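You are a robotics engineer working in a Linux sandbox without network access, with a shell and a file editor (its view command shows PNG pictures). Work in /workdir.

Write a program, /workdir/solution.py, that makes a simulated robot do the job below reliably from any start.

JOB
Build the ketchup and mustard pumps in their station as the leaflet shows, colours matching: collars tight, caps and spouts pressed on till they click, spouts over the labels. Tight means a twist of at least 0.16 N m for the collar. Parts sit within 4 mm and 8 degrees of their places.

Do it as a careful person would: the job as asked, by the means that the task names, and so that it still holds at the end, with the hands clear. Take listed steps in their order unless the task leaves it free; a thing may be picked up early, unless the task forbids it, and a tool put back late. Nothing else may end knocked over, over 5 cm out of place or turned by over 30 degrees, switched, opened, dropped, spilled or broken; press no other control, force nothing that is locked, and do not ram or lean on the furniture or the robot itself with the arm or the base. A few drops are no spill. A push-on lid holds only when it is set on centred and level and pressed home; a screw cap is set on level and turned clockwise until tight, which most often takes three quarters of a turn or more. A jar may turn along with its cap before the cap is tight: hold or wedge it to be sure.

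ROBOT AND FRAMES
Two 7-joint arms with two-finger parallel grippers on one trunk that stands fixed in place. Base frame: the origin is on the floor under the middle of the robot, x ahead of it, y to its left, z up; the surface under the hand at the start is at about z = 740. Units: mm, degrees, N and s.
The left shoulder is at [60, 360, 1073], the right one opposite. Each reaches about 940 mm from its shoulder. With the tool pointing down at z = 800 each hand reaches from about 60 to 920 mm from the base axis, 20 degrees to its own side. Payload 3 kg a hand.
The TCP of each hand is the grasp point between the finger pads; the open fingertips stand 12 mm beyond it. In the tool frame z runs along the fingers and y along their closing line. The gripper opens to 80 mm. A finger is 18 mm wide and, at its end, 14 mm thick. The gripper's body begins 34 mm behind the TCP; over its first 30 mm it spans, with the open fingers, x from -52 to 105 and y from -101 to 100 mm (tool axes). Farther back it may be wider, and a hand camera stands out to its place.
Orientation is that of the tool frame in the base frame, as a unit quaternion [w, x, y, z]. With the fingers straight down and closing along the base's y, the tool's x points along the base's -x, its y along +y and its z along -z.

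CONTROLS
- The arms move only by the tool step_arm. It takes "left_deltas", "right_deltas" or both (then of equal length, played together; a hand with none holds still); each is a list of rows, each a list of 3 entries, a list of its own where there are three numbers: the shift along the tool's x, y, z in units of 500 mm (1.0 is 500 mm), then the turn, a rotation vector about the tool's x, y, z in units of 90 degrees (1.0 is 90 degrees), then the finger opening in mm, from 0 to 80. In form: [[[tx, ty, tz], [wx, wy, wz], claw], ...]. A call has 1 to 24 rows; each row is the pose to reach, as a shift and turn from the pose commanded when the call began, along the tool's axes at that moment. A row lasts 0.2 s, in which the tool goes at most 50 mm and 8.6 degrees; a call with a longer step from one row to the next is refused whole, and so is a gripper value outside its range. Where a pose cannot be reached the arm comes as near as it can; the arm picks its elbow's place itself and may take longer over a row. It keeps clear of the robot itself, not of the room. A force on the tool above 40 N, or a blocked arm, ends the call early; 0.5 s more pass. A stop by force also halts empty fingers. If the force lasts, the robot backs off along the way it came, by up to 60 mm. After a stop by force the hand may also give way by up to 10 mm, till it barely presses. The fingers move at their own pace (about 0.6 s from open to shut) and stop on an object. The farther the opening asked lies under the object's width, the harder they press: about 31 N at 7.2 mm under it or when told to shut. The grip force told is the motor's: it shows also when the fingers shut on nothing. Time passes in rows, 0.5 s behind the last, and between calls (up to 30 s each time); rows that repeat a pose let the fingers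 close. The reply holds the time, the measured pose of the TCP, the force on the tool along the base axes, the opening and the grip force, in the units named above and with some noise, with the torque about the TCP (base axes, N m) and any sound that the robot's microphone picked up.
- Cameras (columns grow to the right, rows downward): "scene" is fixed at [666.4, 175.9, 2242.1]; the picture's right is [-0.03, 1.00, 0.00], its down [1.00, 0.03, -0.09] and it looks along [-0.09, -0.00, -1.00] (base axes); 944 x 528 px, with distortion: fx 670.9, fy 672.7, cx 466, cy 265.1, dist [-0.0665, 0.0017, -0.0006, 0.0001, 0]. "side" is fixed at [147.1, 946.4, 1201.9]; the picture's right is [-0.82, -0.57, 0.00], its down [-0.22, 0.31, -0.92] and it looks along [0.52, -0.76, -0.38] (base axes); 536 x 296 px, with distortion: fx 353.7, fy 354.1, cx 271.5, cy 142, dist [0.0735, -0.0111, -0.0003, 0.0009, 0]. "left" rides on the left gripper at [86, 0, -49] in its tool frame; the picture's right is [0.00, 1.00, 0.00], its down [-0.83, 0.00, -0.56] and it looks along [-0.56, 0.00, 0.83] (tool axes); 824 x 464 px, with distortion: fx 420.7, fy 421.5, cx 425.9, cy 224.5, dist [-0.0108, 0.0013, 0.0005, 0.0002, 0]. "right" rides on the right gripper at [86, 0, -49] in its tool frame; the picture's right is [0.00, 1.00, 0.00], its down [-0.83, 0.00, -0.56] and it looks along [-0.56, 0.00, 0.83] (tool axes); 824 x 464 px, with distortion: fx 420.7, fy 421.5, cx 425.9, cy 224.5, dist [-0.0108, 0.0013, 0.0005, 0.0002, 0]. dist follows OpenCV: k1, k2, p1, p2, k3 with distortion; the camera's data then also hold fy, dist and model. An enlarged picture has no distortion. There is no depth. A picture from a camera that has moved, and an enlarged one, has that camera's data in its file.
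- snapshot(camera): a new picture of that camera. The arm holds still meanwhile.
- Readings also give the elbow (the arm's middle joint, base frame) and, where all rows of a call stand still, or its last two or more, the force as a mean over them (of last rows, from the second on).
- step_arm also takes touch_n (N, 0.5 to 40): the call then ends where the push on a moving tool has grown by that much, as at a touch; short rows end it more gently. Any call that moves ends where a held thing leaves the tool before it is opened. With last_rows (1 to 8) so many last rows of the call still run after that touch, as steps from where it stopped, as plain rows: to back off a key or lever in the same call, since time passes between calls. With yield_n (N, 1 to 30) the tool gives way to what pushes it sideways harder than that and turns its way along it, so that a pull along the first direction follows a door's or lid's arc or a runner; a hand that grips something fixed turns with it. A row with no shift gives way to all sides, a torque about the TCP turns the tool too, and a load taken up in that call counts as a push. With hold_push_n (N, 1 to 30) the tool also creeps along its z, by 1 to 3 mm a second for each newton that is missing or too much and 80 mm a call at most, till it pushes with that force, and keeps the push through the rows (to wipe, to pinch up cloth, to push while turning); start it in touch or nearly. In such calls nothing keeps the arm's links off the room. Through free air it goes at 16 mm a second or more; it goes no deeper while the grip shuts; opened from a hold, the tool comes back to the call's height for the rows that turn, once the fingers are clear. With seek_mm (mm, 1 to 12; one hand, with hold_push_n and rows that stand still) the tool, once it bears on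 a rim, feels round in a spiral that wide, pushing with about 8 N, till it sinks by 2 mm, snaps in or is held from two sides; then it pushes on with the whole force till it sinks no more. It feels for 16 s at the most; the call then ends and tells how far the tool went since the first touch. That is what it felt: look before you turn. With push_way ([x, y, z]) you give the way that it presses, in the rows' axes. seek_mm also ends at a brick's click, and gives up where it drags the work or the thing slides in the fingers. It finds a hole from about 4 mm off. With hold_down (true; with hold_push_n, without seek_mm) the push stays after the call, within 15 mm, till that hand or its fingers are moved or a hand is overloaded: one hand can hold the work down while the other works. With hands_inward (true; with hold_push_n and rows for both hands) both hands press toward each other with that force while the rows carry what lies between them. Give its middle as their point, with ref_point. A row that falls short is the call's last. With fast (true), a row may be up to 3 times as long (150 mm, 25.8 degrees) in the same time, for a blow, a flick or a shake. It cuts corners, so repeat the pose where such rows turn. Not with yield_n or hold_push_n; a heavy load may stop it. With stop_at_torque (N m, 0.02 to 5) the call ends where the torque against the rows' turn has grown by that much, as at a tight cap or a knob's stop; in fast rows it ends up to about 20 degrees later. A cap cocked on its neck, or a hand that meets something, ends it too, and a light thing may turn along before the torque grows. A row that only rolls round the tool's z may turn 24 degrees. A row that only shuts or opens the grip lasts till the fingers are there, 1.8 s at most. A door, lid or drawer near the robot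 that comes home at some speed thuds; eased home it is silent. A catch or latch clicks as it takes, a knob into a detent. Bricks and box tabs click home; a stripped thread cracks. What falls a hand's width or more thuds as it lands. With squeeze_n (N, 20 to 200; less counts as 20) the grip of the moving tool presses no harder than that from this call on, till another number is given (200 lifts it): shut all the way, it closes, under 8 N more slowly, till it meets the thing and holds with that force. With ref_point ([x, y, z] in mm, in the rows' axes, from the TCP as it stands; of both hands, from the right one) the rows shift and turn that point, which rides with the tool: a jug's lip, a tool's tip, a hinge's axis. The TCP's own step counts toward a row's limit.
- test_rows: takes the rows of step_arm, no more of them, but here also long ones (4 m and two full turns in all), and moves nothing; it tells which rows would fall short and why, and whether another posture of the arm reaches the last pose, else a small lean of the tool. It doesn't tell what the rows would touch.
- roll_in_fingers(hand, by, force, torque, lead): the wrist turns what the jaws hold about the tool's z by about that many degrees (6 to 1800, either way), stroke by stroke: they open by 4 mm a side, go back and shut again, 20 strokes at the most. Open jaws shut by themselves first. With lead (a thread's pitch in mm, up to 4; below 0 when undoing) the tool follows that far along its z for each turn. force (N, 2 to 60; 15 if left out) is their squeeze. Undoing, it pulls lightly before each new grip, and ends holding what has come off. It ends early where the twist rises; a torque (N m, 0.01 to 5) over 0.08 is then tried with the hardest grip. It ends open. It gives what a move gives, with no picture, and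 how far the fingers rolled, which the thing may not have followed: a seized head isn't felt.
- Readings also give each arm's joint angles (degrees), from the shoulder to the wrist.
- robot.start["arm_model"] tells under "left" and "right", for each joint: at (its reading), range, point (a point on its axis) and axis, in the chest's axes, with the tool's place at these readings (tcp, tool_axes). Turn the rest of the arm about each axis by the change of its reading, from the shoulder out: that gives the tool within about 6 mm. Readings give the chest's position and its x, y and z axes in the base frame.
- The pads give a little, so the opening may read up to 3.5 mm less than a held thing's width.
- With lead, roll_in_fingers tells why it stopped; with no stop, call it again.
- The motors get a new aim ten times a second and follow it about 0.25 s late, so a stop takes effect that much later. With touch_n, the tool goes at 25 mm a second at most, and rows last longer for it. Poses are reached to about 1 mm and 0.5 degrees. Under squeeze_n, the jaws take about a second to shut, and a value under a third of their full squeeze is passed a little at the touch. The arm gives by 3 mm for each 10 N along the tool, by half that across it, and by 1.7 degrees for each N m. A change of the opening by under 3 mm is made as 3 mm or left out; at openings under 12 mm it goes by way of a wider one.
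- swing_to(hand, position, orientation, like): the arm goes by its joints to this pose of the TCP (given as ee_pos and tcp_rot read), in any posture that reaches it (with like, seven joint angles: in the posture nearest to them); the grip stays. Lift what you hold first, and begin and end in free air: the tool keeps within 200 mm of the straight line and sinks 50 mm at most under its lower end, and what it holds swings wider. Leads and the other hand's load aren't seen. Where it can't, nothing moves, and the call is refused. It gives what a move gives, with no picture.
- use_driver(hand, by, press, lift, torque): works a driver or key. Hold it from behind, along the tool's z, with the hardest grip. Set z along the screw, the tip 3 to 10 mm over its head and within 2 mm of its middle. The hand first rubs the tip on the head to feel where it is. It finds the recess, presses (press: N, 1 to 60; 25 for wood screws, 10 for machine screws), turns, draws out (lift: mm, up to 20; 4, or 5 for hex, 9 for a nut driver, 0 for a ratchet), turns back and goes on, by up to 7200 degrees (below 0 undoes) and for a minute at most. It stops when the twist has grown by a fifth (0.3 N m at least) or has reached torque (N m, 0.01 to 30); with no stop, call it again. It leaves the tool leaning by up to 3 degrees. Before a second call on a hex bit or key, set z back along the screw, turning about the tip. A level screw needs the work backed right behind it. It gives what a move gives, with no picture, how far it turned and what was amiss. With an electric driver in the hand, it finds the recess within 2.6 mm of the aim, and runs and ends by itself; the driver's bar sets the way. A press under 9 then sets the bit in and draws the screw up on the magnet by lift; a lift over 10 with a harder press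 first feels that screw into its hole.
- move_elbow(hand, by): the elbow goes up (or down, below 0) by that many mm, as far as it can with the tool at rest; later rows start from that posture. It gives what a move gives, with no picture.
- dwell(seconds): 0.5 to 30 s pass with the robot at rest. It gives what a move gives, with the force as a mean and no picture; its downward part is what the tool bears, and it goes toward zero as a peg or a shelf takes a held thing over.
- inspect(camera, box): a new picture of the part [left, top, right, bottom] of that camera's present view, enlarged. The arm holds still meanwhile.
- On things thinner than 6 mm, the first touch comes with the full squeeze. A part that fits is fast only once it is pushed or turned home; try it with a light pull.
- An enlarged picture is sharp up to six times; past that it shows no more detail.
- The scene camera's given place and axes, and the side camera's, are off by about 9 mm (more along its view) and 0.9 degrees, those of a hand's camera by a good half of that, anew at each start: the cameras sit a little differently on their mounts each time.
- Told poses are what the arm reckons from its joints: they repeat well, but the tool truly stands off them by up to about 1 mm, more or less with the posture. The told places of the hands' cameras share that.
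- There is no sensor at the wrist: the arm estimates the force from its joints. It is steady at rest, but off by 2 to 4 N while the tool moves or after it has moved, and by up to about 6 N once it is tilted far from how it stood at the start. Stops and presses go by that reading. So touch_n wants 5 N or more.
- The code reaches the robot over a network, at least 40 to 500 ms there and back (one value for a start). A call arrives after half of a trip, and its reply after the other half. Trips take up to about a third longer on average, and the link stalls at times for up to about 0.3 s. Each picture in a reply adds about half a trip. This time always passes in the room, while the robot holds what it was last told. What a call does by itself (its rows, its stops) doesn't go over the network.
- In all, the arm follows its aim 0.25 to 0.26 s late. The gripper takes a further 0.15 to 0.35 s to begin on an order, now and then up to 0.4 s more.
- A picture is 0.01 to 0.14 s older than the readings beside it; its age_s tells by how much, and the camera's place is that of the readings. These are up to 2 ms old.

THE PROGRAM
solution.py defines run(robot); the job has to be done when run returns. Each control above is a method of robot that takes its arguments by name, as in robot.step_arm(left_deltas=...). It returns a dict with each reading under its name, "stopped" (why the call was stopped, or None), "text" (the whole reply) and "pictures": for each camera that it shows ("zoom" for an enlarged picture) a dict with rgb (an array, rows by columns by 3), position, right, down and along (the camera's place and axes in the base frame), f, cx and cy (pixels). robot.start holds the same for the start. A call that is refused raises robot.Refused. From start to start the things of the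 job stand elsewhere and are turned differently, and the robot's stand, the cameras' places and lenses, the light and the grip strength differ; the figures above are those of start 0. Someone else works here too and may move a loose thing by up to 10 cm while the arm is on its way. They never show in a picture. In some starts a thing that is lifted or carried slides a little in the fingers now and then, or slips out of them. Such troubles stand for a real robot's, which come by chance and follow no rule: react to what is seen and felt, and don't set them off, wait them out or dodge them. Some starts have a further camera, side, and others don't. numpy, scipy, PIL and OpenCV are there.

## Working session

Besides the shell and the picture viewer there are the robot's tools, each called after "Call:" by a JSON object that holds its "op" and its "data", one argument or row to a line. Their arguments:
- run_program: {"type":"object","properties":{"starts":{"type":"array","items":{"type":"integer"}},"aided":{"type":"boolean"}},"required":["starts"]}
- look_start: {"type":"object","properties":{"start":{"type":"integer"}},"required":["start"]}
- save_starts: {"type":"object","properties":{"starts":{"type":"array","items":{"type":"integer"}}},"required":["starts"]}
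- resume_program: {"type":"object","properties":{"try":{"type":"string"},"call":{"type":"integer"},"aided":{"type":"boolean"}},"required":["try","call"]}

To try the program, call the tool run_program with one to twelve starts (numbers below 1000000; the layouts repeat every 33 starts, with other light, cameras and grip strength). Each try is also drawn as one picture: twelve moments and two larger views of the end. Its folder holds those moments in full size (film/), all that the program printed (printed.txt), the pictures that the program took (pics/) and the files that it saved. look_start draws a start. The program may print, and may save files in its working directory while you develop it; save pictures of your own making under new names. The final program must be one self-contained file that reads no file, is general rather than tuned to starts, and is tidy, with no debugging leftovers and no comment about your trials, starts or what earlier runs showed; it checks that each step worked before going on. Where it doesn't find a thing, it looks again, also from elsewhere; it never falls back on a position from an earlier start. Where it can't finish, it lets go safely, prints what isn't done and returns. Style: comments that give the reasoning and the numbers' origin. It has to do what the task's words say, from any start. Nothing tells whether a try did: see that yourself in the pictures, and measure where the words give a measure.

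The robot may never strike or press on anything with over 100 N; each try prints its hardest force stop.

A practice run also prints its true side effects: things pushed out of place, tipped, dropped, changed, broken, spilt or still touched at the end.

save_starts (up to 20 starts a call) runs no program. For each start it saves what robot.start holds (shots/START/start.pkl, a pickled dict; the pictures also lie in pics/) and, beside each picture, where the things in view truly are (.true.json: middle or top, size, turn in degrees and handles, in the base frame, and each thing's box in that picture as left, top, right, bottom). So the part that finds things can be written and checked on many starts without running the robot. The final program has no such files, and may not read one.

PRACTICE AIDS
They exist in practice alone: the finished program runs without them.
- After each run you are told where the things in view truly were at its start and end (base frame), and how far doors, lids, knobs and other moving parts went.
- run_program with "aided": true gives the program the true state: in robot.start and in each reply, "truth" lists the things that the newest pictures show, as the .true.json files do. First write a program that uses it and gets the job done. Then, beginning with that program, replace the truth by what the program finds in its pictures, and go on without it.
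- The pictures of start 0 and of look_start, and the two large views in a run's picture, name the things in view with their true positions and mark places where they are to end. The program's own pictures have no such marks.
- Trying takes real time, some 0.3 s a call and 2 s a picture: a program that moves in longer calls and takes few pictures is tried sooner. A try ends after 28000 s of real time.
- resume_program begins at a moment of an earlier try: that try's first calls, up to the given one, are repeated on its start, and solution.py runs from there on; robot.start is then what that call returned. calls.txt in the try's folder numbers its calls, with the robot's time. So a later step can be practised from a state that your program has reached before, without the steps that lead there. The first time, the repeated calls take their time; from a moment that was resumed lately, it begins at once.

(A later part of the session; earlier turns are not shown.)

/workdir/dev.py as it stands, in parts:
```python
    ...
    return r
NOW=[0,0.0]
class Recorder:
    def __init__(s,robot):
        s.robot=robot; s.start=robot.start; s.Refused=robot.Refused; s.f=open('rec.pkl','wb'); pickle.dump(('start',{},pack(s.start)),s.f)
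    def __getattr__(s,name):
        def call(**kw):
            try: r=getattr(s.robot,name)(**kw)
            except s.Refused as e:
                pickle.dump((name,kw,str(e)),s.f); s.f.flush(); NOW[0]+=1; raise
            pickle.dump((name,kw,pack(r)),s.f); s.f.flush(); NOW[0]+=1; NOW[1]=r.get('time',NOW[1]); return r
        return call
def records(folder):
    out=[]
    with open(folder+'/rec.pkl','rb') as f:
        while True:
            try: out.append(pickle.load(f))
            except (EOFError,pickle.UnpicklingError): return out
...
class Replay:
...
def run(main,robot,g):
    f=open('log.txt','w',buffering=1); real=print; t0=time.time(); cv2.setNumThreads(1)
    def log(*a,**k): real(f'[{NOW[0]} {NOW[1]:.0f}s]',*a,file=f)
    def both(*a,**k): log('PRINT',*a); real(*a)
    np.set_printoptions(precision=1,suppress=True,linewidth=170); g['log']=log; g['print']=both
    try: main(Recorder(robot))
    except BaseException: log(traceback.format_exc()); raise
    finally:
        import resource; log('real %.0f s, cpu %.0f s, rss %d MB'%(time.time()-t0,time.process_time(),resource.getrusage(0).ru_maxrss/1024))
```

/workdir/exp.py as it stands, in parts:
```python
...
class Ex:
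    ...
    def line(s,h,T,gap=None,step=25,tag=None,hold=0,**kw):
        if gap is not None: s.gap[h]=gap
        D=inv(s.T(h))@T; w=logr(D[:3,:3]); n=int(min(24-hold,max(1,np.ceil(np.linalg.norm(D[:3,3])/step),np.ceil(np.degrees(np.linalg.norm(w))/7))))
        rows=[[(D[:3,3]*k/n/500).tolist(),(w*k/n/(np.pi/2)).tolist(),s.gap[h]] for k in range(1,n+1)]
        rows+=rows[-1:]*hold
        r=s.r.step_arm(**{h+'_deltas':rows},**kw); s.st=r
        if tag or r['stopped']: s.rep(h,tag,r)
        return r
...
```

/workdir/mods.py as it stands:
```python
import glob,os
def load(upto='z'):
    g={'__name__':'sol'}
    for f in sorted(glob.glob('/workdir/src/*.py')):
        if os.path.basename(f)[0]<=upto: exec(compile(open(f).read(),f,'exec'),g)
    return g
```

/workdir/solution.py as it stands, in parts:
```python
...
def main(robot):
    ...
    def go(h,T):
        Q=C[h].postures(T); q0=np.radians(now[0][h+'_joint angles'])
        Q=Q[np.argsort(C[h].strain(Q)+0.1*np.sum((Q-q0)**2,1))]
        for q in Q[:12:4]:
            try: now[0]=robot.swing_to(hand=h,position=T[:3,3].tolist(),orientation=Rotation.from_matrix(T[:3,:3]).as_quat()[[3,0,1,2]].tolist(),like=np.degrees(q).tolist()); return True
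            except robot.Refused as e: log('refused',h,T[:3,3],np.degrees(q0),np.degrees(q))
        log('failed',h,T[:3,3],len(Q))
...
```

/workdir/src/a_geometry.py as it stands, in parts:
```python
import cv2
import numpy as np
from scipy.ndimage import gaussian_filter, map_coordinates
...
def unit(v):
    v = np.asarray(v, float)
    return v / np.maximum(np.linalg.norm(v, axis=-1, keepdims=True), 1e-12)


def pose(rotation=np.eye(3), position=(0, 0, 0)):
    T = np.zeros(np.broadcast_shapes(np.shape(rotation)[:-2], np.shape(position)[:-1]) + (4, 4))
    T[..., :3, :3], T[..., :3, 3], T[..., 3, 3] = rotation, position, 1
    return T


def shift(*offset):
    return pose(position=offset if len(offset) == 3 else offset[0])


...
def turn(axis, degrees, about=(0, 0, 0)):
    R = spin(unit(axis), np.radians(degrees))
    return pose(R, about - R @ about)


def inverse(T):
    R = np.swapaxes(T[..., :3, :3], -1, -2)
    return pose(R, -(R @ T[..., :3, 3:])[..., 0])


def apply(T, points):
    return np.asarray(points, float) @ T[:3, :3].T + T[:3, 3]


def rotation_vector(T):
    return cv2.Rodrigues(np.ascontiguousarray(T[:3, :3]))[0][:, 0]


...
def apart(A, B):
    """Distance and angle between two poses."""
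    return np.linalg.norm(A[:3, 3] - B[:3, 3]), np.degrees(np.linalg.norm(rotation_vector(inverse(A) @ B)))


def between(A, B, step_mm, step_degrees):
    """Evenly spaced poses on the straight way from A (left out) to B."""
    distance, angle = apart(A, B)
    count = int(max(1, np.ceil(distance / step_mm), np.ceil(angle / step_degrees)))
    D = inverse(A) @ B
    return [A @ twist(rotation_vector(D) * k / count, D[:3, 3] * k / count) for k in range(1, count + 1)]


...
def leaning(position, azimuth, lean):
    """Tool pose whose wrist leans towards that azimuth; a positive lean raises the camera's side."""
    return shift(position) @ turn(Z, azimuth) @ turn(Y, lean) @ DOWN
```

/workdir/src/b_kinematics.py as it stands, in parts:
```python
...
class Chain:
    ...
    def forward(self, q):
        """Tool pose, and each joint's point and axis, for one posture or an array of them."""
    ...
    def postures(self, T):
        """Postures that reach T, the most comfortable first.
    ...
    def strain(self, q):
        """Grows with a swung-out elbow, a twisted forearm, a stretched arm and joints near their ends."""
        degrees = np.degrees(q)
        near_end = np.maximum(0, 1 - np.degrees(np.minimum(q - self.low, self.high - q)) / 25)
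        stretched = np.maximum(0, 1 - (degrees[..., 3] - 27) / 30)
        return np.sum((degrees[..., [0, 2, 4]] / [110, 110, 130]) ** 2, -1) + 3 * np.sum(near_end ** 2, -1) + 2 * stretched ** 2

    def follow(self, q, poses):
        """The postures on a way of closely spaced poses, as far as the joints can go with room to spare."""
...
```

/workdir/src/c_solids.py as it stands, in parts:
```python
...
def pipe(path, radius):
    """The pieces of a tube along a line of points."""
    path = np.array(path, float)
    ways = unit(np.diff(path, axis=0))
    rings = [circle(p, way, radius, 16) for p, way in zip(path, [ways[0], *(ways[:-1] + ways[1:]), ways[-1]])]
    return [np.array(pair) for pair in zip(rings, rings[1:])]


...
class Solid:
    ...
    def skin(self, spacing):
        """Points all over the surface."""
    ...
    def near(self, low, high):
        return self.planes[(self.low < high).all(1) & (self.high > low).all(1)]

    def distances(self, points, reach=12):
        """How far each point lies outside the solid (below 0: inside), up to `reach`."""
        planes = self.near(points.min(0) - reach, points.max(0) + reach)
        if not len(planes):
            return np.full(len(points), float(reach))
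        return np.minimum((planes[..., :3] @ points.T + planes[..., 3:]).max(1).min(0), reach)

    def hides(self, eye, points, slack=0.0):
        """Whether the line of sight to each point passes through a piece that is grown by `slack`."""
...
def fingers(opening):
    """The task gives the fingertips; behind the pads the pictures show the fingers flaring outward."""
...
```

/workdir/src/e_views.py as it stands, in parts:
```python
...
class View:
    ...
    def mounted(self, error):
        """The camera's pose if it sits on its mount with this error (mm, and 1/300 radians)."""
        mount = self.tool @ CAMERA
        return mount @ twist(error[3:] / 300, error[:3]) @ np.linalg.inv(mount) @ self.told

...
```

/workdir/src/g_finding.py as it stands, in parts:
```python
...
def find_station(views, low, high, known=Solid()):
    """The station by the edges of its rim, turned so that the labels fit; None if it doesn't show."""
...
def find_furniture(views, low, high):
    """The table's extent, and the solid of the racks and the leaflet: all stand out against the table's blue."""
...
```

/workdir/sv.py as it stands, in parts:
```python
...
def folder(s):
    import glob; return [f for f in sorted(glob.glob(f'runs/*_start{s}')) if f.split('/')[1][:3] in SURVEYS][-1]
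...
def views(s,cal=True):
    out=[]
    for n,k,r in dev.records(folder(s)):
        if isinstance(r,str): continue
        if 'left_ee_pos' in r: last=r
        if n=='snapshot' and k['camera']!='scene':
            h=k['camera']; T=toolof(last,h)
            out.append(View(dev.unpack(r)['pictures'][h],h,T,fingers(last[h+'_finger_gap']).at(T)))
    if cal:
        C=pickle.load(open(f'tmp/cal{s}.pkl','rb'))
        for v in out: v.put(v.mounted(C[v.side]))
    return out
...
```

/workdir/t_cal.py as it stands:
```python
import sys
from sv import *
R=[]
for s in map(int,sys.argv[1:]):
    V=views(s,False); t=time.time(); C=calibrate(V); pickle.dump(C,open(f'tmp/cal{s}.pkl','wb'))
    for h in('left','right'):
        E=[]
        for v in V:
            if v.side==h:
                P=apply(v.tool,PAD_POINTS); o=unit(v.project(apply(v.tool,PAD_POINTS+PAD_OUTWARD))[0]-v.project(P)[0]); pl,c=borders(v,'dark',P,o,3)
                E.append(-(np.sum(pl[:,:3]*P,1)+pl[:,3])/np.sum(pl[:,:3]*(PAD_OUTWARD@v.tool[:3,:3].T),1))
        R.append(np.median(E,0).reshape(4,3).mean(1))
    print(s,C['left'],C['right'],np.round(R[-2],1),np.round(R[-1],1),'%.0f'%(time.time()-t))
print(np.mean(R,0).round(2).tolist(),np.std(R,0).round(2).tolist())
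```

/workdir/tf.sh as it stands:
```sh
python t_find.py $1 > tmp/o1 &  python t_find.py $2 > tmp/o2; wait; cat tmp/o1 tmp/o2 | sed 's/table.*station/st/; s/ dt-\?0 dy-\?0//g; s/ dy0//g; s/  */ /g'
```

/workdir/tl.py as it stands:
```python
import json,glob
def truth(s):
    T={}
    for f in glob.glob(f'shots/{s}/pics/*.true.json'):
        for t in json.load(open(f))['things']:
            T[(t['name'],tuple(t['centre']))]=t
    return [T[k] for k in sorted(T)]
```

```bash
cd /workdir
cat > t_views.py <<'E'
from sv import *
import itertools
st=dev.records(folder(0))[0][2]; C={h:Chain(st,h) for h in('left','right')}
K=np.array([[420.7,0,425.9],[0,421.5,224.5],[0,0,1]])
rng=np.random.default_rng(0)
occ=[]
for s in range(0,11,2):
    V=views(s); lo,hi,F=find_furniture(V,(350,-850),(1250,900)); k=F+STATION.at(find_station(V,lo,hi))
    for t in tl.truth(s):
        if t['name']=='pump body' and t['tilt']<5: k+=BODY.shown.at(shift(*t['centre'])@shift(0,0,33.5)@turn(Z,t['yaw']))
    P=np.c_[rng.uniform(440,940,500),rng.uniform(-540,690,500),rng.choice([750,755,760,800,845],500)]; P=P[k.distances(P)>5]; occ.append((k,P))
def info(T):
    cam=T@CAMERA; Pm=K@inverse(cam)[:3]; e=cam[:3,3]; out=[]; f=fingers(80).at(T)
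    for k,P in occ:
        p=P@Pm[:,:3].T+Pm[:,3]; uv=p[:,:2]/np.maximum(p[:,2:],1); ok=((uv>20)&(uv<[804,444])).all(1)&(p[:,2]>50)
        if ok.any(): ok[ok]=~(k+f).hides(e,P[ok],3)
        d=unit(P-e); out.append((np.eye(3)-d[:,:,None]*d[:,None])*(ok*np.minimum(1,(350/p[:,2])**2))[:,None,None])
    return np.concatenate(out).astype(np.float32)
def P_(h,v): s=1 if h=='left' else -1; return leaning([v[0],s*v[1]+25,v[2]],s*v[3],v[4])@turn(Z,s*(v[5] if len(v)>5 else 0))
def okp(h,T):
    Q=C[h].postures(T)
    if not len(Q): return False
    Q=Q[(C[h].strain(Q)<1.0)&(Q[:,5]>np.radians(15))]
    if not len(Q): return False
    pts=C[h].forward(Q[:1])[1][0]; hp=apply(T,HAND.skin(30))
    return abs(pts[:,1]-25).max()<500 and abs(hp[:,1]-25).max()<560 and hp[:,0].max()<900
cands=[]
for v in itertools.product(range(450,801,70),range(50,451,100),(1050,1130),range(-180,180,45),(-15,0,15,30)):
    if rng.random()<0.45 and okp('left',P_('left',v)) and okp('right',P_('right',v)): cands.append((v,info(P_('left',v))+info(P_('right',v))))
print(len(cands))
fixed=[(690,60,1100,0,-45,-45),(690,60,1100,0,-30,0),(690,60,1100,0,-45,45)]
A0=sum(info(P_(h,v)) for v in fixed for h in C)+0.02*np.eye(3)
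def val(A): return -np.mean(np.sqrt(np.trace(np.linalg.inv(A),axis1=1,axis2=2)))
old=[(650,110,1040,90,0,0),(480,450,1030,0,0,0),(500,140,1030,0,0,0),(740,260,1100,0,-20,40),(650,450,1040,-90,0,0),(780,450,1030,-180,30,0),(780,130,1030,-180,30,0),(520,130,1030,-180,30,0),(520,450,1030,-180,30,0)]
print('old',val(A0+sum(info(P_(h,v)) for v in old for h in C)))
ch=[]
for it in range(20):
    if len(ch)==10: ch.pop(0)
    A=A0+sum(c[1] for c in ch); ch.append(max(cands,key=lambda c:val(A+c[1])))
    if it in(7,9,19): print(it,val(A+ch[-1][1]))
print([c[0] for c in ch])
E
time python t_views.py
```

```text
619
old -1.5786972278340776
7 -1.2892564470471997
9 -1.1502855801421652
19 -1.126272883454193
[(450, 350, 1050, 0, -15), (800, 450, 1050, -180, 15), (450, 450, 1130, 0, 0), (800, 450, 1050, -135, 0), (660, 150, 1130, -180, 30), (660, 150, 1050, -90, -15), (590, 450, 1050, -45, 0), (800, 150, 1130, -180, 15), (450, 150, 1050, 0, 0), (800, 450, 1130, -135, 0)]
real	0m39.815s
user	0m39.554s
sys	0m0.428s
```

```bash
cd /workdir; cat > src/i_arm.py <<'E'
# ----------------------------------------------------------------------------------------------
# An arm: its readings, its moves, and the room that it needs.
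# ----------------------------------------------------------------------------------------------

# Swings begin and end with the TCP this high. They may sink by 50 mm, a held part hangs up to 95 mm
# lower, and a finished pump stands 180 mm above the table.
CRUISE = TABLE + 300
HAND_SKIN = HAND.skin(7)


class Setback(Exception):
    """Something went wrong that a new look and a new try may mend."""


@lru_cache(None)
def finger_skin(opening):
    return fingers(opening).skin(3.5)


def clearance(solid, T, opening):
    """The room between the solid and a hand at T, up to 9 mm. The hand's body is known 2 mm less well than its fingers."""
    room = solid.distances(apply(T, finger_skin(opening)), 9).min()
    return min(room, solid.distances(apply(T, HAND_SKIN), 11).min() - 2) if room > 0 else room


class Arm:
    def __init__(self, cell, side):
        self.cell, self.side, self.chain = cell, side, Chain(cell.robot.start, side)
        self.outward = 1 if side == "left" else -1
        self.rest = leaning([340, 400 * self.outward, CRUISE + 80], 0, 0)
        self.mount, self.opening = np.zeros(6), 80
        self.load, self.grip = None, None

    def reading(self, name):
        return np.array(self.cell.reading[f"{self.side}_{name}"])

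    @property
    def tool(self):
        return pose(Rotation.from_quat(np.roll(self.reading("tcp_rot"), -1)).as_matrix(), self.reading("ee_pos"))

    @property
    def posture(self):
        return np.radians(self.reading("joint angles"))

    @property
    def other(self):
        return next(arm for arm in self.cell.arms if arm is not self)

    def hand(self):
        return (HAND + fingers(self.reading("finger_gap"))).at(self.tool)

    def solid(self):
        """The hand, and the arm from the elbow on as a pipe."""
        points = self.chain.forward(self.posture)[1]
        return self.hand() + Solid(*pipe(points[[3, 4]], 65), *pipe(points[[4, 6]], 65), *pipe([points[6], apply(self.tool, -150 * Z)], 50))

    def has_room(self, q, solid, margin, load=None):
        """Whether hand, wrist, elbow and the load's points (tool frame) keep that far from the solid."""
        T, points, _ = self.chain.forward(q)
        skin = np.vstack([HAND_SKIN[::5], finger_skin(self.opening)[::5]] + ([] if load is None else [load]))
        # The links are 60 mm thick round their joints.
        return solid.distances(apply(T, skin), margin).min() >= margin and solid.distances(points[3:], margin + 60).min() >= margin + 60

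    def load_skin(self):
        return None if self.load is None else apply(self.grip, self.load.kind.solid.skin(12))

    def postures(self, T, solid):
        """A few different postures for T. The robot finds no way out of some with the wrist bent backward."""
        options = self.chain.postures(T)
        options = options[np.argsort(self.chain.strain(options) + 1.5 * (options[:, 5] < np.radians(12)))]
        chosen = []
        for q in options[:40]:
            if len(chosen) < 3 and all(np.abs(q - p).max() > 0.3 for p in chosen) and solid.distances(self.chain.forward(q)[1][3:], 80).min() >= 80:
                chosen.append(q)
        return chosen

    def reach(self, ways, solid):
        """For ways of poses that start alike: a posture from which the arm can follow them all, and the one
        at the end of the first; None if there is none."""
        for q in self.postures(ways[0][0], solid):
            followed = []
            for way in ways:
                poses = [T for A, B in zip(way, way[1:]) for T in between(A, B, 45, 15)]
                followed.append(self.chain.follow(q, poses))
                if len(followed[-1]) < len(poses):
                    break
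            else:
                return q, followed[0][-1]
        return None

    def call(self, control, **arguments):
        """Calls a control and keeps its readings; a lost load or a bump is a setback."""
        reply = self.cell.reading = getattr(self.cell.robot, control)(**arguments)
        stopped = reply["stopped"] or ""
        self.cell.sounds += " ".join(re.findall(r"heard:.*", reply["text"]))
        log(self.side, control, self.tool[:3, 3], "F", self.reading("force"), "gap", self.reading("finger_gap"), stopped, *re.findall(r"heard:.*|.*out of reach.*", reply["text"]))
        if self.load is not None and ("left the tool" in stopped or self.reading("finger_gap") < self.width - 6):
            part, self.load = self.load, None
            part.lose(self.tool[:3, 3])
            raise Setback(f"the {part} slipped out of the {self.side} hand")
        if "limit" in stopped or "block" in stopped:
            raise Setback(f"the {self.side} arm met something")
        return stopped

    def play(self, poses, **options):
        """Goes through the poses, a row each. Gives the reason if it was stopped on the way."""
        for k in range(0, len(poses), 24):
            steps = [inverse(self.tool) @ T for T in poses[k:k + 24]]
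            rows = [[(D[:3, 3] / 500).tolist(), (rotation_vector(D) / (np.pi / 2)).tolist(), float(self.opening)] for D in steps]
            stopped = self.call("step_arm", **{f"{self.side}_deltas": rows}, **options)
            if stopped:
                return stopped
        return ""

    def move(self, *way, step=40, **options):
        """Goes in straight lines through the poses, in rows of `step` mm and 7 degrees at most."""
        stopped = self.play([T for A, B in zip([self.tool, *way], way) for T in between(A, B, step, 7)], **options)
        if not stopped and "touch_n" not in options and apart(self.tool, way[-1])[0] > 15:
            raise Setback(f"the {self.side} arm fell short")
        return stopped

    def set_fingers(self, opening):
        self.opening = opening
        self.play([self.tool] * 2)

    def settle(self):
        """The arm follows its aim late; half a second after a move it is at rest."""
        self.call("dwell", seconds=0.5)

    def rise(self):
        """Straight up to the height for swings; drawn in towards the shoulder where the arm would stretch."""
        T = self.tool
        if T[2, 3] < CRUISE - 30:
            ways = [self.way_out(T, min(60, CRUISE - T[2, 3]) * Z, pull) for pull in (0, 80, 160)]
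            lengths = [len(self.chain.follow(self.posture, between(T, way[-1], 1000, 1000))) for way in ways]
            self.move(*ways[int(np.argmax(lengths))][1:])

    def way_out(self, T, first, pull):
        """From T by the first shift, then up to the height for swings and by `pull` towards the shoulder."""
        start = shift(first) @ T
        inward = unit((self.chain.points[0] - T[:3, 3]) * [1, 1, 0])
        return [T, start, shift(pull * inward + max(CRUISE - start[2, 3], 1) * Z) @ start]

    def swing(self, T, like=None, beside_other=False):
        """Through free air to T. The other arm makes room unless it is meant to be near."""
        self.rise()
        if not beside_other and apart(self.other.tool, self.other.rest)[0] > 30:
            line = np.linspace(self.tool[:3, 3], T[:3, 3], 8)
            if self.other.solid().distances(np.vstack([line, line + 200 * Z]), 230).min() < 230:
                self.other.swing(self.other.rest, beside_other=True)
        solid = self.cell.solid()
        ends = ([] if like is None else [like]) + self.postures(T, solid)
        high = shift(0, 0, CRUISE + 90 - T[2, 3]) @ T
        # The robot's joints take the straight way, if that is clear of the robot itself. Where that way isn't
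        # clear of the room, or is refused, a stop higher up or at the resting place may help.
        for stop in None, high, leaning([480, 200 * self.outward, CRUISE + 100], 0, 0), self.rest:
            stops = [[]] if stop is None else [[q] for q in self.postures(stop, solid)[:2]]
            for route in ([*first, end] for end in ends for first in stops):
                path = np.vstack([np.linspace(a, b, 12)[1:-1] for a, b in zip([self.posture, *route], route)])
                if all(self.has_room(q, solid, 15, self.load_skin()) for q in path):
                    try:
                        for aim, q in zip([stop, T][-len(route):], route):
                            self.call("swing_to", hand=self.side, position=aim[:3, 3].tolist(), like=np.degrees(q).tolist(),
                                      orientation=np.roll(Rotation.from_matrix(aim[:3, :3]).as_quat(), 1).tolist())
                        return
                    except self.cell.robot.Refused as refusal:
                        log("refused", np.degrees(self.posture), np.degrees(q), refusal)
        raise Setback(f"the {self.side} arm finds no way")

    def look(self, at=None):
        """A picture of this hand's camera; enlarged round the points `at`, if they are given."""
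        self.settle()
        if at is None:
            picture = self.cell.robot.snapshot(camera=self.side)["pictures"][self.side]
        else:
            whole = self.cell.robot.start["pictures"][self.side]
            local = apply(inverse(self.tool @ CAMERA), at)
            pixels = local[:, :2] / local[:, 2:] * whole["f"] + [whole["cx"], whole["cy"]]
            size = np.array(whole["rgb"].shape[1::-1])
            # 20 pixels more all round allow for the mount's error.
            half = min(np.max((np.ptp(pixels, axis=0) + 40) / size), 1) * size / 2
            middle = np.clip((pixels.min(0) + pixels.max(0)) / 2, half, size - half)
            picture = self.cell.robot.inspect(camera=self.side, box=np.r_[middle - half, middle + half].astype(int).tolist())["pictures"]["zoom"]
        view = View(picture, self.side, self.tool, fingers(self.reading("finger_gap")).at(self.tool) + self.other.solid())
        view.put(view.mounted(self.mount))
        return view
E
cat > src/j_cell.py <<'E'
# ----------------------------------------------------------------------------------------------
# The work cell: what is where, and the looks that find it out.
# ----------------------------------------------------------------------------------------------

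# Tool poses for the left arm's survey (x, y, z, azimuth, lean, roll); the right arm's are their mirror images.
# The first three show the leaflet, whose print serves the calibration. The others were chosen so that each
# spot of the table is seen from several sides, past the racks and the station.
SURVEY = [(690, 60, 1100, 0, -45, -45), (690, 60, 1100, 0, -30, 0), (690, 60, 1100, 0, -45, 45),
          (650, 110, 1050, 90, 0, 0), (450, 150, 1050, 0, 0, 0), (450, 350, 1050, 0, -15, 0), (450, 440, 1130, 0, 0, 0),
          (590, 440, 1050, -45, 0, 0), (660, 150, 1050, -90, -15, 0), (800, 440, 1090, -135, 0, 0),
          (800, 440, 1050, -180, 15, 0), (800, 150, 1130, -180, 15, 0), (660, 150, 1130, -180, 30, 0)]
# No hand gets down to the table farther ahead than this.
FARTHEST = 965


class Part:
    def __init__(self, kind, shade):
        self.kind, self.shade = kind, shade
        self.pose, self.last_seen, self.built = None, None, False

    def __str__(self):
        return f"{self.shade} {self.kind.name}"

    def lose(self, place):
        self.pose, self.last_seen = None, place


class Cell:
    def __init__(self, robot):
        self.robot, self.reading, self.sounds = robot, robot.start, ""
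        self.arms = [Arm(self, side) for side in ("left", "right")]
        self.parts = [Part(kind, colour) for kind in (BODY, SPOUT, PLUNGER, COLLAR, CAP) for colour in COLOURS]
        self.parts += [Part(kind, "steel") for kind in [SPRING] * 2 + [BALL] * 4]
        self.room, self.station = Solid(box((0, 2000), (-2000, 2000), (0, TABLE))), None

    def solid(self, *without):
        """All that is known, but for held parts and the given ones."""
        held = [arm.load for arm in self.arms]
        solid = self.room if self.station is None else self.room + STATION.at(self.station)
        return sum((part.kind.solid.at(part.pose) for part in self.parts
                    if part.pose is not None and part not in held and part not in without), solid)

    def tour(self, surveyed=SURVEY):
        views = []
        for arm in self.arms:
            for x, y, z, azimuth, lean, roll in surveyed:
                with suppress(Setback):
                    arm.swing(leaning([x, arm.outward * y + 25, z], arm.outward * azimuth, lean) @ turn(Z, arm.outward * roll))
                    views.append(arm.look())
        return views
E
python - <<'E'
p='src/a_geometry.py'; s=open(p).read()
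s=s.replace("import cv2\n","import heapq\nimport re\nfrom contextlib import suppress\nfrom functools import lru_cache\nfrom types import SimpleNamespace\n\nimport cv2\n",1); open(p,'w').write(s)
p='dev.py'; s=open(p).read()
s=s.replace("""            try: r=getattr(s.robot,name)(**kw)
""","""            try:
                unlock()
                try: r=getattr(s.robot,name)(**kw)
                finally: lock()
""")
s=s.replace("NOW=[0,0.0]\n","""NOW=[0,0.0]
import fcntl,ctypes
HELD=[]; LIBC=ctypes.CDLL('libc.so.6')
def lock():
    # at most three programs compute at a time, which bounds the memory
    while not HELD:
        for k in range(3):
            f=open(f'/tmp/devlock{k}','w')
            try: fcntl.flock(f,fcntl.LOCK_EX|fcntl.LOCK_NB); HELD.append(f); return
            except OSError: f.close()
        import select; select.select([],[],[],0.05)
def unlock():
    LIBC.malloc_trim(0)
    while HELD: HELD.pop().close()
""")
s=s.replace("    finally:\n        import resource;","    finally:\n        unlock(); import resource;")
open(p,'w').write(s)
E
cat > build.py <<'E'
"""build.py [dev|final] [main file]: joins src/*.py into solution.py"""
import glob,sys,re
mode=sys.argv[1]
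text='\n\n'.join(open(f).read() for f in sorted(glob.glob('/workdir/src/*.py')))
if mode=='dev':
    if len(sys.argv)>2: text+='\n\n'+open(sys.argv[2]).read()
    text+="\n\n_run = run\n\n\ndef run(robot):\n    import sys\n    sys.path.insert(0, '/workdir')\n    import dev\n    dev.run(_run, robot, globals())\n"
else:
    text=re.sub(r'^ *log\(.*\n','',text,flags=re.M); assert 'log(' not in text.replace('np.log(','')
compile(text,'solution.py','exec'); open('/workdir/solution.py','w').write(text); print(len(text.splitlines()),'lines')
E
cat > tmp/main.py <<'E'
def run(robot):
    c=Cell(robot); V=c.tour(); log(len(V))
E
python build.py dev tmp/main.py
```

```text
1129 lines
```

Call:
{"op": "run_program", "data": {
  "starts": [6,11,12,13,14,16,17,22,23]
}}

```text
start 6: the program ran to its end; ended at 100 s after 80 calls; force stops 0; side effects: none; picture: runs/025_start6/film.png
truly, at the start (base frame, mm): sauce station middle [668.0, 136.0, 787.0], turned -91.0 degrees; pump body middle [682.0, 499.0, 807.0], turned -91.0 degrees; valve ball middle [706.0, 641.0, 747.0], turned -81.0 degrees; valve ball middle [649.0, 578.0, 747.0], turned -92.0 degrees; spring middle [537.0, 159.0, 775.0], turned 80.0 degrees; plunger middle [574.0, 465.0, 785.0], turned -147.0 degrees; pump body middle [720.0, -195.0, 807.0], turned -90.0 degrees; valve ball middle [467.0, -222.0, 747.0], turned -169.0 degrees; valve ball middle [544.0, 2.0, 747.0], turned 146.0 degrees; spring middle [809.0, 69.0, 775.0], turned -53.0 degrees; plunger middle [527.0, -167.0, 785.0], turned -145.0 degrees; collar middle [816.0, 305.0, 749.0], turned 4.0 degrees; plunger cap middle [564.0, 340.0, 759.0], turned 152.0 degrees; spout middle [526.0, 551.0, 760.0], turned 150.0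 degrees; collar middle [505.0, -289.0, 749.0], turned -26.0 degrees; plunger cap middle [810.0, 9.0, 751.0], turned -54.0 degrees
truly, at the end (base frame, mm): sauce station middle [668.0, 136.0, 787.0], turned -91.0 degrees; pump body middle [682.0, 499.0, 807.0], turned -91.0 degrees; valve ball middle [706.0, 641.0, 747.0], turned -81.0 degrees; valve ball middle [649.0, 578.0, 747.0], turned -92.0 degrees; spring middle [537.0, 159.0, 775.0], turned 80.0 degrees; plunger middle [574.0, 465.0, 785.0], turned -147.0 degrees; pump body middle [720.0, -195.0, 807.0], turned -90.0 degrees; valve ball middle [467.0, -222.0, 747.0], turned -169.0 degrees; valve ball middle [544.0, 2.0, 747.0], turned 146.0 degrees; spring middle [809.0, 69.0, 775.0], turned -53.0 degrees; plunger middle [527.0, -167.0, 785.0], turned -145.0 degrees; collar middle [816.0, 305.0, 749.0], turned 4.0 degrees; plunger cap middle [564.0, 340.0, 759.0], turned 152.0 degrees; spout middle [526.0, 551.0, 760.0], turned 150.0 degrees; collar middle [505.0, -289.0, 749.0], turned -26.0 degrees; plunger cap middle [810.0, 9.0, 751.0], turned -54.0 degrees

start 11: the program ran to its end; ended at 98 s after 80 calls; force stops 0; side effects: none; picture: runs/025_start11/film.png
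truly, at the start (base frame, mm): sauce station middle [653.0, 59.0, 787.0], turned -13.0 degrees; pump body middle [611.0, 555.0, 779.0], turned -4.0 degrees; valve ball middle [776.0, 205.0, 747.0], turned -107.0 degrees; valve ball middle [826.0, 402.0, 747.0], turned 164.0 degrees; spring middle [707.0, 193.0, 775.0], turned 177.0 degrees; plunger middle [676.0, 211.0, 749.0], turned -170.0 degrees; pump body middle [720.0, -245.0, 807.0], turned -90.0 degrees; valve ball middle [479.0, -261.0, 747.0], turned 50.0 degrees; valve ball middle [810.0, -224.0, 747.0], turned -138.0 degrees; spring middle [737.0, -53.0, 775.0], turned 23.0 degrees; plunger middle [558.0, -191.0, 785.0], turned 172.0 degrees; collar middle [526.0, 220.0, 749.0], turned -55.0 degrees; plunger cap middle [644.0, 212.0, 751.0], turned -86.0 degrees; spout middle [491.0, 473.0, 754.0], turned -31.0 degrees; collar middle [551.0, -268.0, 757.0], turned -42.0 degrees; plunger cap middle [602.0, -70.0, 758.0], turned -125.0 degrees
truly, at the end (base frame, mm): sauce station middle [653.0, 59.0, 787.0], turned -13.0 degrees; pump body middle [611.0, 555.0, 779.0], turned -4.0 degrees; valve ball middle [776.0, 205.0, 747.0], turned -107.0 degrees; valve ball middle [826.0, 402.0, 747.0], turned 164.0 degrees; spring middle [707.0, 193.0, 775.0], turned 177.0 degrees; plunger middle [676.0, 211.0, 749.0], turned -170.0 degrees; pump body middle [720.0, -245.0, 807.0], turned -90.0 degrees; valve ball middle [479.0, -261.0, 747.0], turned 50.0 degrees; valve ball middle [810.0, -224.0, 747.0], turned -138.0 degrees; spring middle [737.0, -53.0, 775.0], turned 23.0 degrees; plunger middle [558.0, -191.0, 785.0], turned 172.0 degrees; collar middle [526.0, 220.0, 749.0], turned -55.0 degrees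; plunger cap middle [644.0, 212.0, 751.0], turned -86.0 degrees; spout middle [491.0, 473.0, 754.0], turned -31.0 degrees; collar middle [551.0, -268.0, 757.0], turned -42.0 degrees; plunger cap middle [602.0, -70.0, 758.0], turned -125.0 degrees

start 12: the program ran to its end; ended at 97 s after 79 calls; force stops 0; side effects: none; picture: runs/025_start12/film.png
truly, at the start (base frame, mm): sauce station middle [703.0, -10.0, 787.0], turned -86.0 degrees; pump body middle [674.0, 515.0, 783.0], turned 141.0 degrees; valve ball middle [555.0, 71.0, 747.0], turned -14.0 degrees; valve ball middle [782.0, 269.0, 755.0], turned 81.0 degrees; spring middle [817.0, -4.0, 775.0], turned -113.0 degrees; plunger middle [595.0, 248.0, 785.0], turned -23.0 degrees; pump body middle [720.0, -345.0, 807.0], turned -90.0 degrees; valve ball middle [656.0, -228.0, 755.0], turned 93.0 degrees; valve ball middle [478.0, 5.0, 747.0], turned 87.0 degrees; spring middle [453.0, -328.0, 751.0], turned 88.0 degrees; plunger middle [624.0, -441.0, 777.0], turned 15.0 degrees; collar middle [770.0, 439.0, 754.0], turned 169.0 degrees; plunger cap middle [551.0, -7.0, 751.0], turned -174.0 degrees; spout middle [470.0, 297.0, 752.0], turned -170.0 degrees; collar middle [605.0, -285.0, 757.0], turned -90.0 degrees; plunger cap middle [487.0, -452.0, 751.0], turned -94.0 degrees
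truly, at the end (base frame, mm): sauce station middle [703.0, -10.0, 787.0], turned -86.0 degrees; pump body middle [674.0, 515.0, 783.0], turned 141.0 degrees; valve ball middle [555.0, 71.0, 747.0], turned -14.0 degrees; valve ball middle [782.0, 269.0, 755.0], turned 81.0 degrees; spring middle [817.0, -4.0, 775.0], turned -113.0 degrees; plunger middle [595.0, 248.0, 785.0], turned -23.0 degrees; pump body middle [720.0, -345.0, 807.0], turned -90.0 degrees; valve ball middle [656.0, -228.0, 755.0], turned 93.0 degrees; valve ball middle [478.0, 5.0, 747.0], turned 87.0 degrees; spring middle [453.0, -328.0, 751.0], turned 88.0 degrees; plunger middle [624.0, -441.0, 777.0], turned 15.0 degrees; collar middle [770.0, 439.0, 754.0], turned 169.0 degrees; plunger cap middle [551.0, -7.0, 751.0], turned -174.0 degrees; spout middle [470.0, 297.0, 752.0], turned -170.0 degrees; collar middle [605.0, -285.0, 757.0], turned -90.0 degrees; plunger cap middle [487.0, -452.0, 751.0], turned -94.0 degrees

start 13: the program ran to its end; ended at 106 s after 79 calls; force stops 0; side effects: none; picture: runs/025_start13/film.png
truly, at the start (base frame, mm): sauce station middle [728.0, 102.0, 787.0], turned -82.0 degrees; pump body middle [823.0, 457.0, 807.0], turned -93.0 degrees; valve ball middle [612.0, 25.0, 747.0], turned -63.0 degrees; valve ball middle [528.0, 139.0, 747.0], turned 46.0 degrees; spring middle [529.0, 364.0, 775.0], turned 178.0 degrees; plunger middle [876.0, 59.0, 777.0], turned 52.0 degrees; pump body middle [806.0, -287.0, 807.0], turned -87.0 degrees; valve ball middle [651.0, -263.0, 755.0], turned 7.0 degrees; valve ball middle [574.0, 114.0, 747.0], turned -155.0 degrees; spring middle [631.0, -329.0, 783.0], turned 107.0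 degrees; plunger middle [608.0, -60.0, 749.0], turned -5.0 degrees; collar middle [596.0, 226.0, 749.0], turned 140.0 degrees; plunger cap middle [733.0, 366.0, 759.0], turned 99.0 degrees; spout middle [699.0, 536.0, 756.0], turned 56.0 degrees; collar middle [783.0, -145.0, 757.0], turned -143.0 degrees; plunger cap middle [547.0, 64.0, 751.0], turned 6.0 degrees
truly, at the end (base frame, mm): sauce station middle [728.0, 102.0, 787.0], turned -82.0 degrees; pump body middle [823.0, 457.0, 807.0], turned -93.0 degrees; valve ball middle [612.0, 25.0, 747.0], turned -63.0 degrees; valve ball middle [528.0, 139.0, 747.0], turned 46.0 degrees; spring middle [529.0, 364.0, 775.0], turned 178.0 degrees; plunger middle [876.0, 59.0, 777.0], turned 52.0 degrees; pump body middle [806.0, -287.0, 807.0], turned -87.0 degrees; valve ball middle [651.0, -263.0, 755.0], turned 7.0 degrees; valve ball middle [574.0, 114.0, 747.0], turned -155.0 degrees; spring middle [631.0, -329.0, 783.0], turned 107.0 degrees; plunger middle [608.0, -60.0, 749.0], turned -5.0 degrees; collar middle [596.0, 226.0, 749.0], turned 140.0 degrees; plunger cap middle [733.0, 366.0, 759.0], turned 99.0 degrees; spout middle [699.0, 536.0, 756.0], turned 56.0 degrees; collar middle [783.0, -145.0, 757.0], turned -143.0 degrees; plunger cap middle [547.0, 64.0, 751.0], turned 6.0 degrees

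start 14: the program ran to its end; ended at 94 s after 79 calls; force stops 0; side effects: none; picture: runs/025_start14/film.png
truly, at the start (base frame, mm): sauce station middle [705.0, 176.0, 787.0], turned 173.0 degrees; pump body middle [567.0, 331.0, 781.0], turned 37.0 degrees; valve ball middle [589.0, 38.0, 747.0], turned -57.0 degrees; valve ball middle [522.0, 293.0, 747.0], turned -116.0 degrees; spring middle [873.0, 167.0, 775.0], turned -100.0 degrees; plunger middle [750.0, 47.0, 777.0], turned 0.0 degrees; pump body middle [775.0, -284.0, 807.0], turned -98.0 degrees; valve ball middle [523.0, -279.0, 747.0], turned -163.0 degrees; valve ball middle [674.0, -111.0, 755.0], turned -145.0 degrees; spring middle [519.0, -217.0, 775.0], turned 80.0 degrees; plunger middle [649.0, 28.0, 777.0], turned -111.0 degrees; collar middle [521.0, 179.0, 749.0], turned 29.0 degrees; plunger cap middle [783.0, 294.0, 759.0], turned 143.0 degrees; spout middle [630.0, 508.0, 760.0], turned 153.0 degrees; collar middle [744.0, -31.0, 749.0], turned -160.0 degrees; plunger cap middle [678.0, -164.0, 759.0], turned -81.0 degrees
truly, at the end (base frame, mm): sauce station middle [705.0, 176.0, 787.0], turned 173.0 degrees; pump body middle [567.0, 331.0, 781.0], turned 37.0 degrees; valve ball middle [589.0, 38.0, 747.0], turned -57.0 degrees; valve ball middle [522.0, 293.0, 747.0], turned -116.0 degrees; spring middle [873.0, 167.0, 775.0], turned -100.0 degrees; plunger middle [750.0, 47.0, 777.0], turned 0.0 degrees; pump body middle [775.0, -284.0, 807.0], turned -98.0 degrees; valve ball middle [523.0, -279.0, 747.0], turned -163.0 degrees; valve ball middle [674.0, -111.0, 755.0], turned -145.0 degrees; spring middle [519.0, -217.0, 775.0], turned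 80.0 degrees; plunger middle [649.0, 28.0, 777.0], turned -111.0 degrees; collar middle [521.0, 179.0, 749.0], turned 29.0 degrees; plunger cap middle [783.0, 294.0, 759.0], turned 143.0 degrees; spout middle [630.0, 508.0, 760.0], turned 153.0 degrees; collar middle [744.0, -31.0, 749.0], turned -160.0 degrees; plunger cap middle [678.0, -164.0, 759.0], turned -81.0 degrees

start 16: the program ran to its end; ended at 95 s after 79 calls; force stops 0; side effects: none; picture: runs/025_start16/film.png
truly, at the start (base frame, mm): sauce station middle [643.0, -3.0, 787.0], turned -80.0 degrees; pump body middle [735.0, 336.0, 807.0], turned -90.0 degrees; valve ball middle [484.0, 432.0, 747.0], turned -51.0 degrees; valve ball middle [461.0, 214.0, 747.0], turned -15.0 degrees; spring middle [759.0, 69.0, 775.0], turned 156.0 degrees; plunger middle [443.0, 286.0, 746.0], turned -87.0 degrees; pump body middle [747.0, -333.0, 807.0], turned -90.0 degrees; valve ball middle [557.0, -299.0, 755.0], turned 3.0 degrees; valve ball middle [504.0, 55.0, 747.0], turned 162.0 degrees; spring middle [688.0, -248.0, 783.0], turned -29.0 degrees; plunger middle [609.0, -175.0, 785.0], turned 5.0 degrees; collar middle [619.0, 201.0, 757.0], turned 87.0 degrees; plunger cap middle [486.0, 358.0, 751.0], turned -55.0 degrees; spout middle [587.0, 360.0, 760.0], turned -123.0 degrees; collar middle [474.0, -316.0, 749.0], turned -34.0 degrees; plunger cap middle [601.0, -453.0, 751.0], turned 55.0 degrees
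truly, at the end (base frame, mm): sauce station middle [643.0, -3.0, 787.0], turned -80.0 degrees; pump body middle [735.0, 336.0, 807.0], turned -90.0 degrees; valve ball middle [484.0, 432.0, 747.0], turned -51.0 degrees; valve ball middle [461.0, 214.0, 747.0], turned -15.0 degrees; spring middle [759.0, 69.0, 775.0], turned 156.0 degrees; plunger middle [443.0, 286.0, 746.0], turned -87.0 degrees; pump body middle [747.0, -333.0, 807.0], turned -90.0 degrees; valve ball middle [557.0, -299.0, 755.0], turned 3.0 degrees; valve ball middle [504.0, 55.0, 747.0], turned 162.0 degrees; spring middle [688.0, -248.0, 783.0], turned -29.0 degrees; plunger middle [609.0, -175.0, 785.0], turned 5.0 degrees; collar middle [619.0, 201.0, 757.0], turned 87.0 degrees; plunger cap middle [486.0, 358.0, 751.0], turned -55.0 degrees; spout middle [587.0, 360.0, 760.0], turned -123.0 degrees; collar middle [474.0, -316.0, 749.0], turned -34.0 degrees; plunger cap middle [601.0, -453.0, 751.0], turned 55.0 degrees

start 17: the program ran to its end; ended at 122 s after 80 calls; force stops 0; side effects: none; picture: runs/025_start17/film.png
truly, at the start (base frame, mm): sauce station middle [658.0, 159.0, 787.0], turned -79.0 degrees; pump body middle [603.0, 663.0, 784.0], turned -74.0 degrees; valve ball middle [537.0, 178.0, 747.0], turned 119.0 degrees; valve ball middle [591.0, 562.0, 755.0], turned -4.0 degrees; spring middle [725.0, 568.0, 783.0], turned 141.0 degrees; plunger middle [554.0, 388.0, 785.0], turned -48.0 degrees; pump body middle [595.0, -192.0, 791.0], turned -56.0 degrees; valve ball middle [583.0, -326.0, 747.0], turned -153.0 degrees; valve ball middle [576.0, -282.0, 747.0], turned 19.0 degrees; spring middle [532.0, 65.0, 775.0], turned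 -115.0 degrees; plunger middle [836.0, 144.0, 777.0], turned 91.0 degrees; collar middle [500.0, 235.0, 749.0], turned -102.0 degrees; plunger cap middle [487.0, 344.0, 751.0], turned -169.0 degrees; spout middle [474.0, 434.0, 752.0], turned -112.0 degrees; collar middle [504.0, -273.0, 753.0], turned 10.0 degrees; plunger cap middle [592.0, -26.0, 759.0], turned -119.0 degrees
truly, at the end (base frame, mm): sauce station middle [658.0, 159.0, 787.0], turned -79.0 degrees; pump body middle [603.0, 663.0, 784.0], turned -74.0 degrees; valve ball middle [537.0, 178.0, 747.0], turned 119.0 degrees; valve ball middle [591.0, 562.0, 755.0], turned -4.0 degrees; spring middle [725.0, 568.0, 783.0], turned 141.0 degrees; plunger middle [554.0, 388.0, 785.0], turned -48.0 degrees; pump body middle [595.0, -192.0, 791.0], turned -56.0 degrees; valve ball middle [583.0, -326.0, 747.0], turned -153.0 degrees; valve ball middle [576.0, -282.0, 747.0], turned 19.0 degrees; spring middle [532.0, 65.0, 775.0], turned -115.0 degrees; plunger middle [836.0, 144.0, 777.0], turned 91.0 degrees; collar middle [500.0, 235.0, 749.0], turned -102.0 degrees; plunger cap middle [487.0, 344.0, 751.0], turned -169.0 degrees; spout middle [474.0, 434.0, 752.0], turned -112.0 degrees; collar middle [504.0, -273.0, 753.0], turned 10.0 degrees; plunger cap middle [592.0, -26.0, 759.0], turned -119.0 degrees

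start 22: the program ran to its end; ended at 97 s after 79 calls; force stops 0; side effects: none; picture: runs/025_start22/film.png
truly, at the start (base frame, mm): sauce station middle [712.0, 14.0, 787.0], turned -90.0 degrees; pump body middle [604.0, 499.0, 779.0], turned 13.0 degrees; valve ball middle [547.0, -139.0, 747.0], turned 81.0 degrees; valve ball middle [508.0, 344.0, 747.0], turned 142.0 degrees; spring middle [870.0, 160.0, 775.0], turned 24.0 degrees; plunger middle [683.0, 224.0, 785.0], turned -16.0 degrees; pump body middle [810.0, -355.0, 807.0], turned -92.0 degrees; valve ball middle [522.0, -298.0, 747.0], turned 44.0 degrees; valve ball middle [506.0, -261.0, 747.0], turned 8.0 degrees; spring middle [862.0, 27.0, 775.0], turned -160.0 degrees; plunger middle [874.0, -200.0, 785.0], turned -72.0 degrees; collar middle [569.0, 24.0, 749.0], turned -84.0 degrees; plunger cap middle [721.0, 314.0, 759.0], turned -48.0 degrees; spout middle [564.0, 162.0, 752.0], turned 106.0 degrees; collar middle [743.0, -257.0, 757.0], turned 160.0 degrees; plunger cap middle [595.0, -46.0, 751.0], turned -99.0 degrees
truly, at the end (base frame, mm): sauce station middle [712.0, 14.0, 787.0], turned -90.0 degrees; pump body middle [604.0, 499.0, 779.0], turned 13.0 degrees; valve ball middle [547.0, -139.0, 747.0], turned 81.0 degrees; valve ball middle [508.0, 344.0, 747.0], turned 142.0 degrees; spring middle [870.0, 160.0, 775.0], turned 24.0 degrees; plunger middle [683.0, 224.0, 785.0], turned -16.0 degrees; pump body middle [810.0, -355.0, 807.0], turned -92.0 degrees; valve ball middle [522.0, -298.0, 747.0], turned 44.0 degrees; valve ball middle [506.0, -261.0, 747.0], turned 8.0 degrees; spring middle [862.0, 27.0, 775.0], turned -160.0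 degrees; plunger middle [874.0, -200.0, 785.0], turned -72.0 degrees; collar middle [569.0, 24.0, 749.0], turned -84.0 degrees; plunger cap middle [721.0, 314.0, 759.0], turned -48.0 degrees; spout middle [564.0, 162.0, 752.0], turned 106.0 degrees; collar middle [743.0, -257.0, 757.0], turned 160.0 degrees; plunger cap middle [595.0, -46.0, 751.0], turned -99.0 degrees

start 23: the program ran to its end; ended at 98 s after 79 calls; force stops 0; side effects: none; picture: runs/025_start23/film.png
truly, at the start (base frame, mm): sauce station middle [742.0, -64.0, 787.0], turned 169.0 degrees; pump body middle [810.0, 326.0, 807.0], turned -95.0 degrees; valve ball middle [601.0, 60.0, 747.0], turned 142.0 degrees; valve ball middle [503.0, -77.0, 747.0], turned 167.0 degrees; spring middle [770.0, 87.0, 775.0], turned 110.0 degrees; plunger middle [843.0, 59.0, 777.0], turned -136.0 degrees; pump body middle [727.0, -524.0, 777.0], turned 122.0 degrees; valve ball middle [818.0, -336.0, 755.0], turned -73.0 degrees; valve ball middle [761.0, -290.0, 755.0], turned 177.0 degrees; spring middle [526.0, -454.0, 751.0], turned -82.0 degrees; plunger middle [665.0, -328.0, 785.0], turned -23.0 degrees; collar middle [567.0, 110.0, 749.0], turned 82.0 degrees; plunger cap middle [613.0, 489.0, 751.0], turned -146.0 degrees; spout middle [613.0, 331.0, 760.0], turned 143.0 degrees; collar middle [544.0, -376.0, 756.0], turned 85.0 degrees; plunger cap middle [544.0, -155.0, 751.0], turned -134.0 degrees
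truly, at the end (base frame, mm): sauce station middle [742.0, -64.0, 787.0], turned 169.0 degrees; pump body middle [810.0, 326.0, 807.0], turned -95.0 degrees; valve ball middle [601.0, 60.0, 747.0], turned 142.0 degrees; valve ball middle [503.0, -77.0, 747.0], turned 167.0 degrees; spring middle [770.0, 87.0, 775.0], turned 110.0 degrees; plunger middle [843.0, 59.0, 777.0], turned -136.0 degrees; pump body middle [727.0, -524.0, 777.0], turned 122.0 degrees; valve ball middle [761.0, -290.0, 755.0], turned 177.0 degrees; spring middle [526.0, -454.0, 751.0], turned -82.0 degrees; plunger middle [665.0, -328.0, 785.0], turned -23.0 degrees; collar middle [567.0, 110.0, 749.0], turned 82.0 degrees; plunger cap middle [613.0, 489.0, 751.0], turned -146.0 degrees; spout middle [613.0, 331.0, 760.0], turned 143.0 degrees; collar middle [544.0, -376.0, 756.0], turned 85.0 degrees; plunger cap middle [544.0, -155.0, 751.0], turned -134.0 degrees; spout middle [608.0, -478.0, 755.0], turned -107.0 degrees
```

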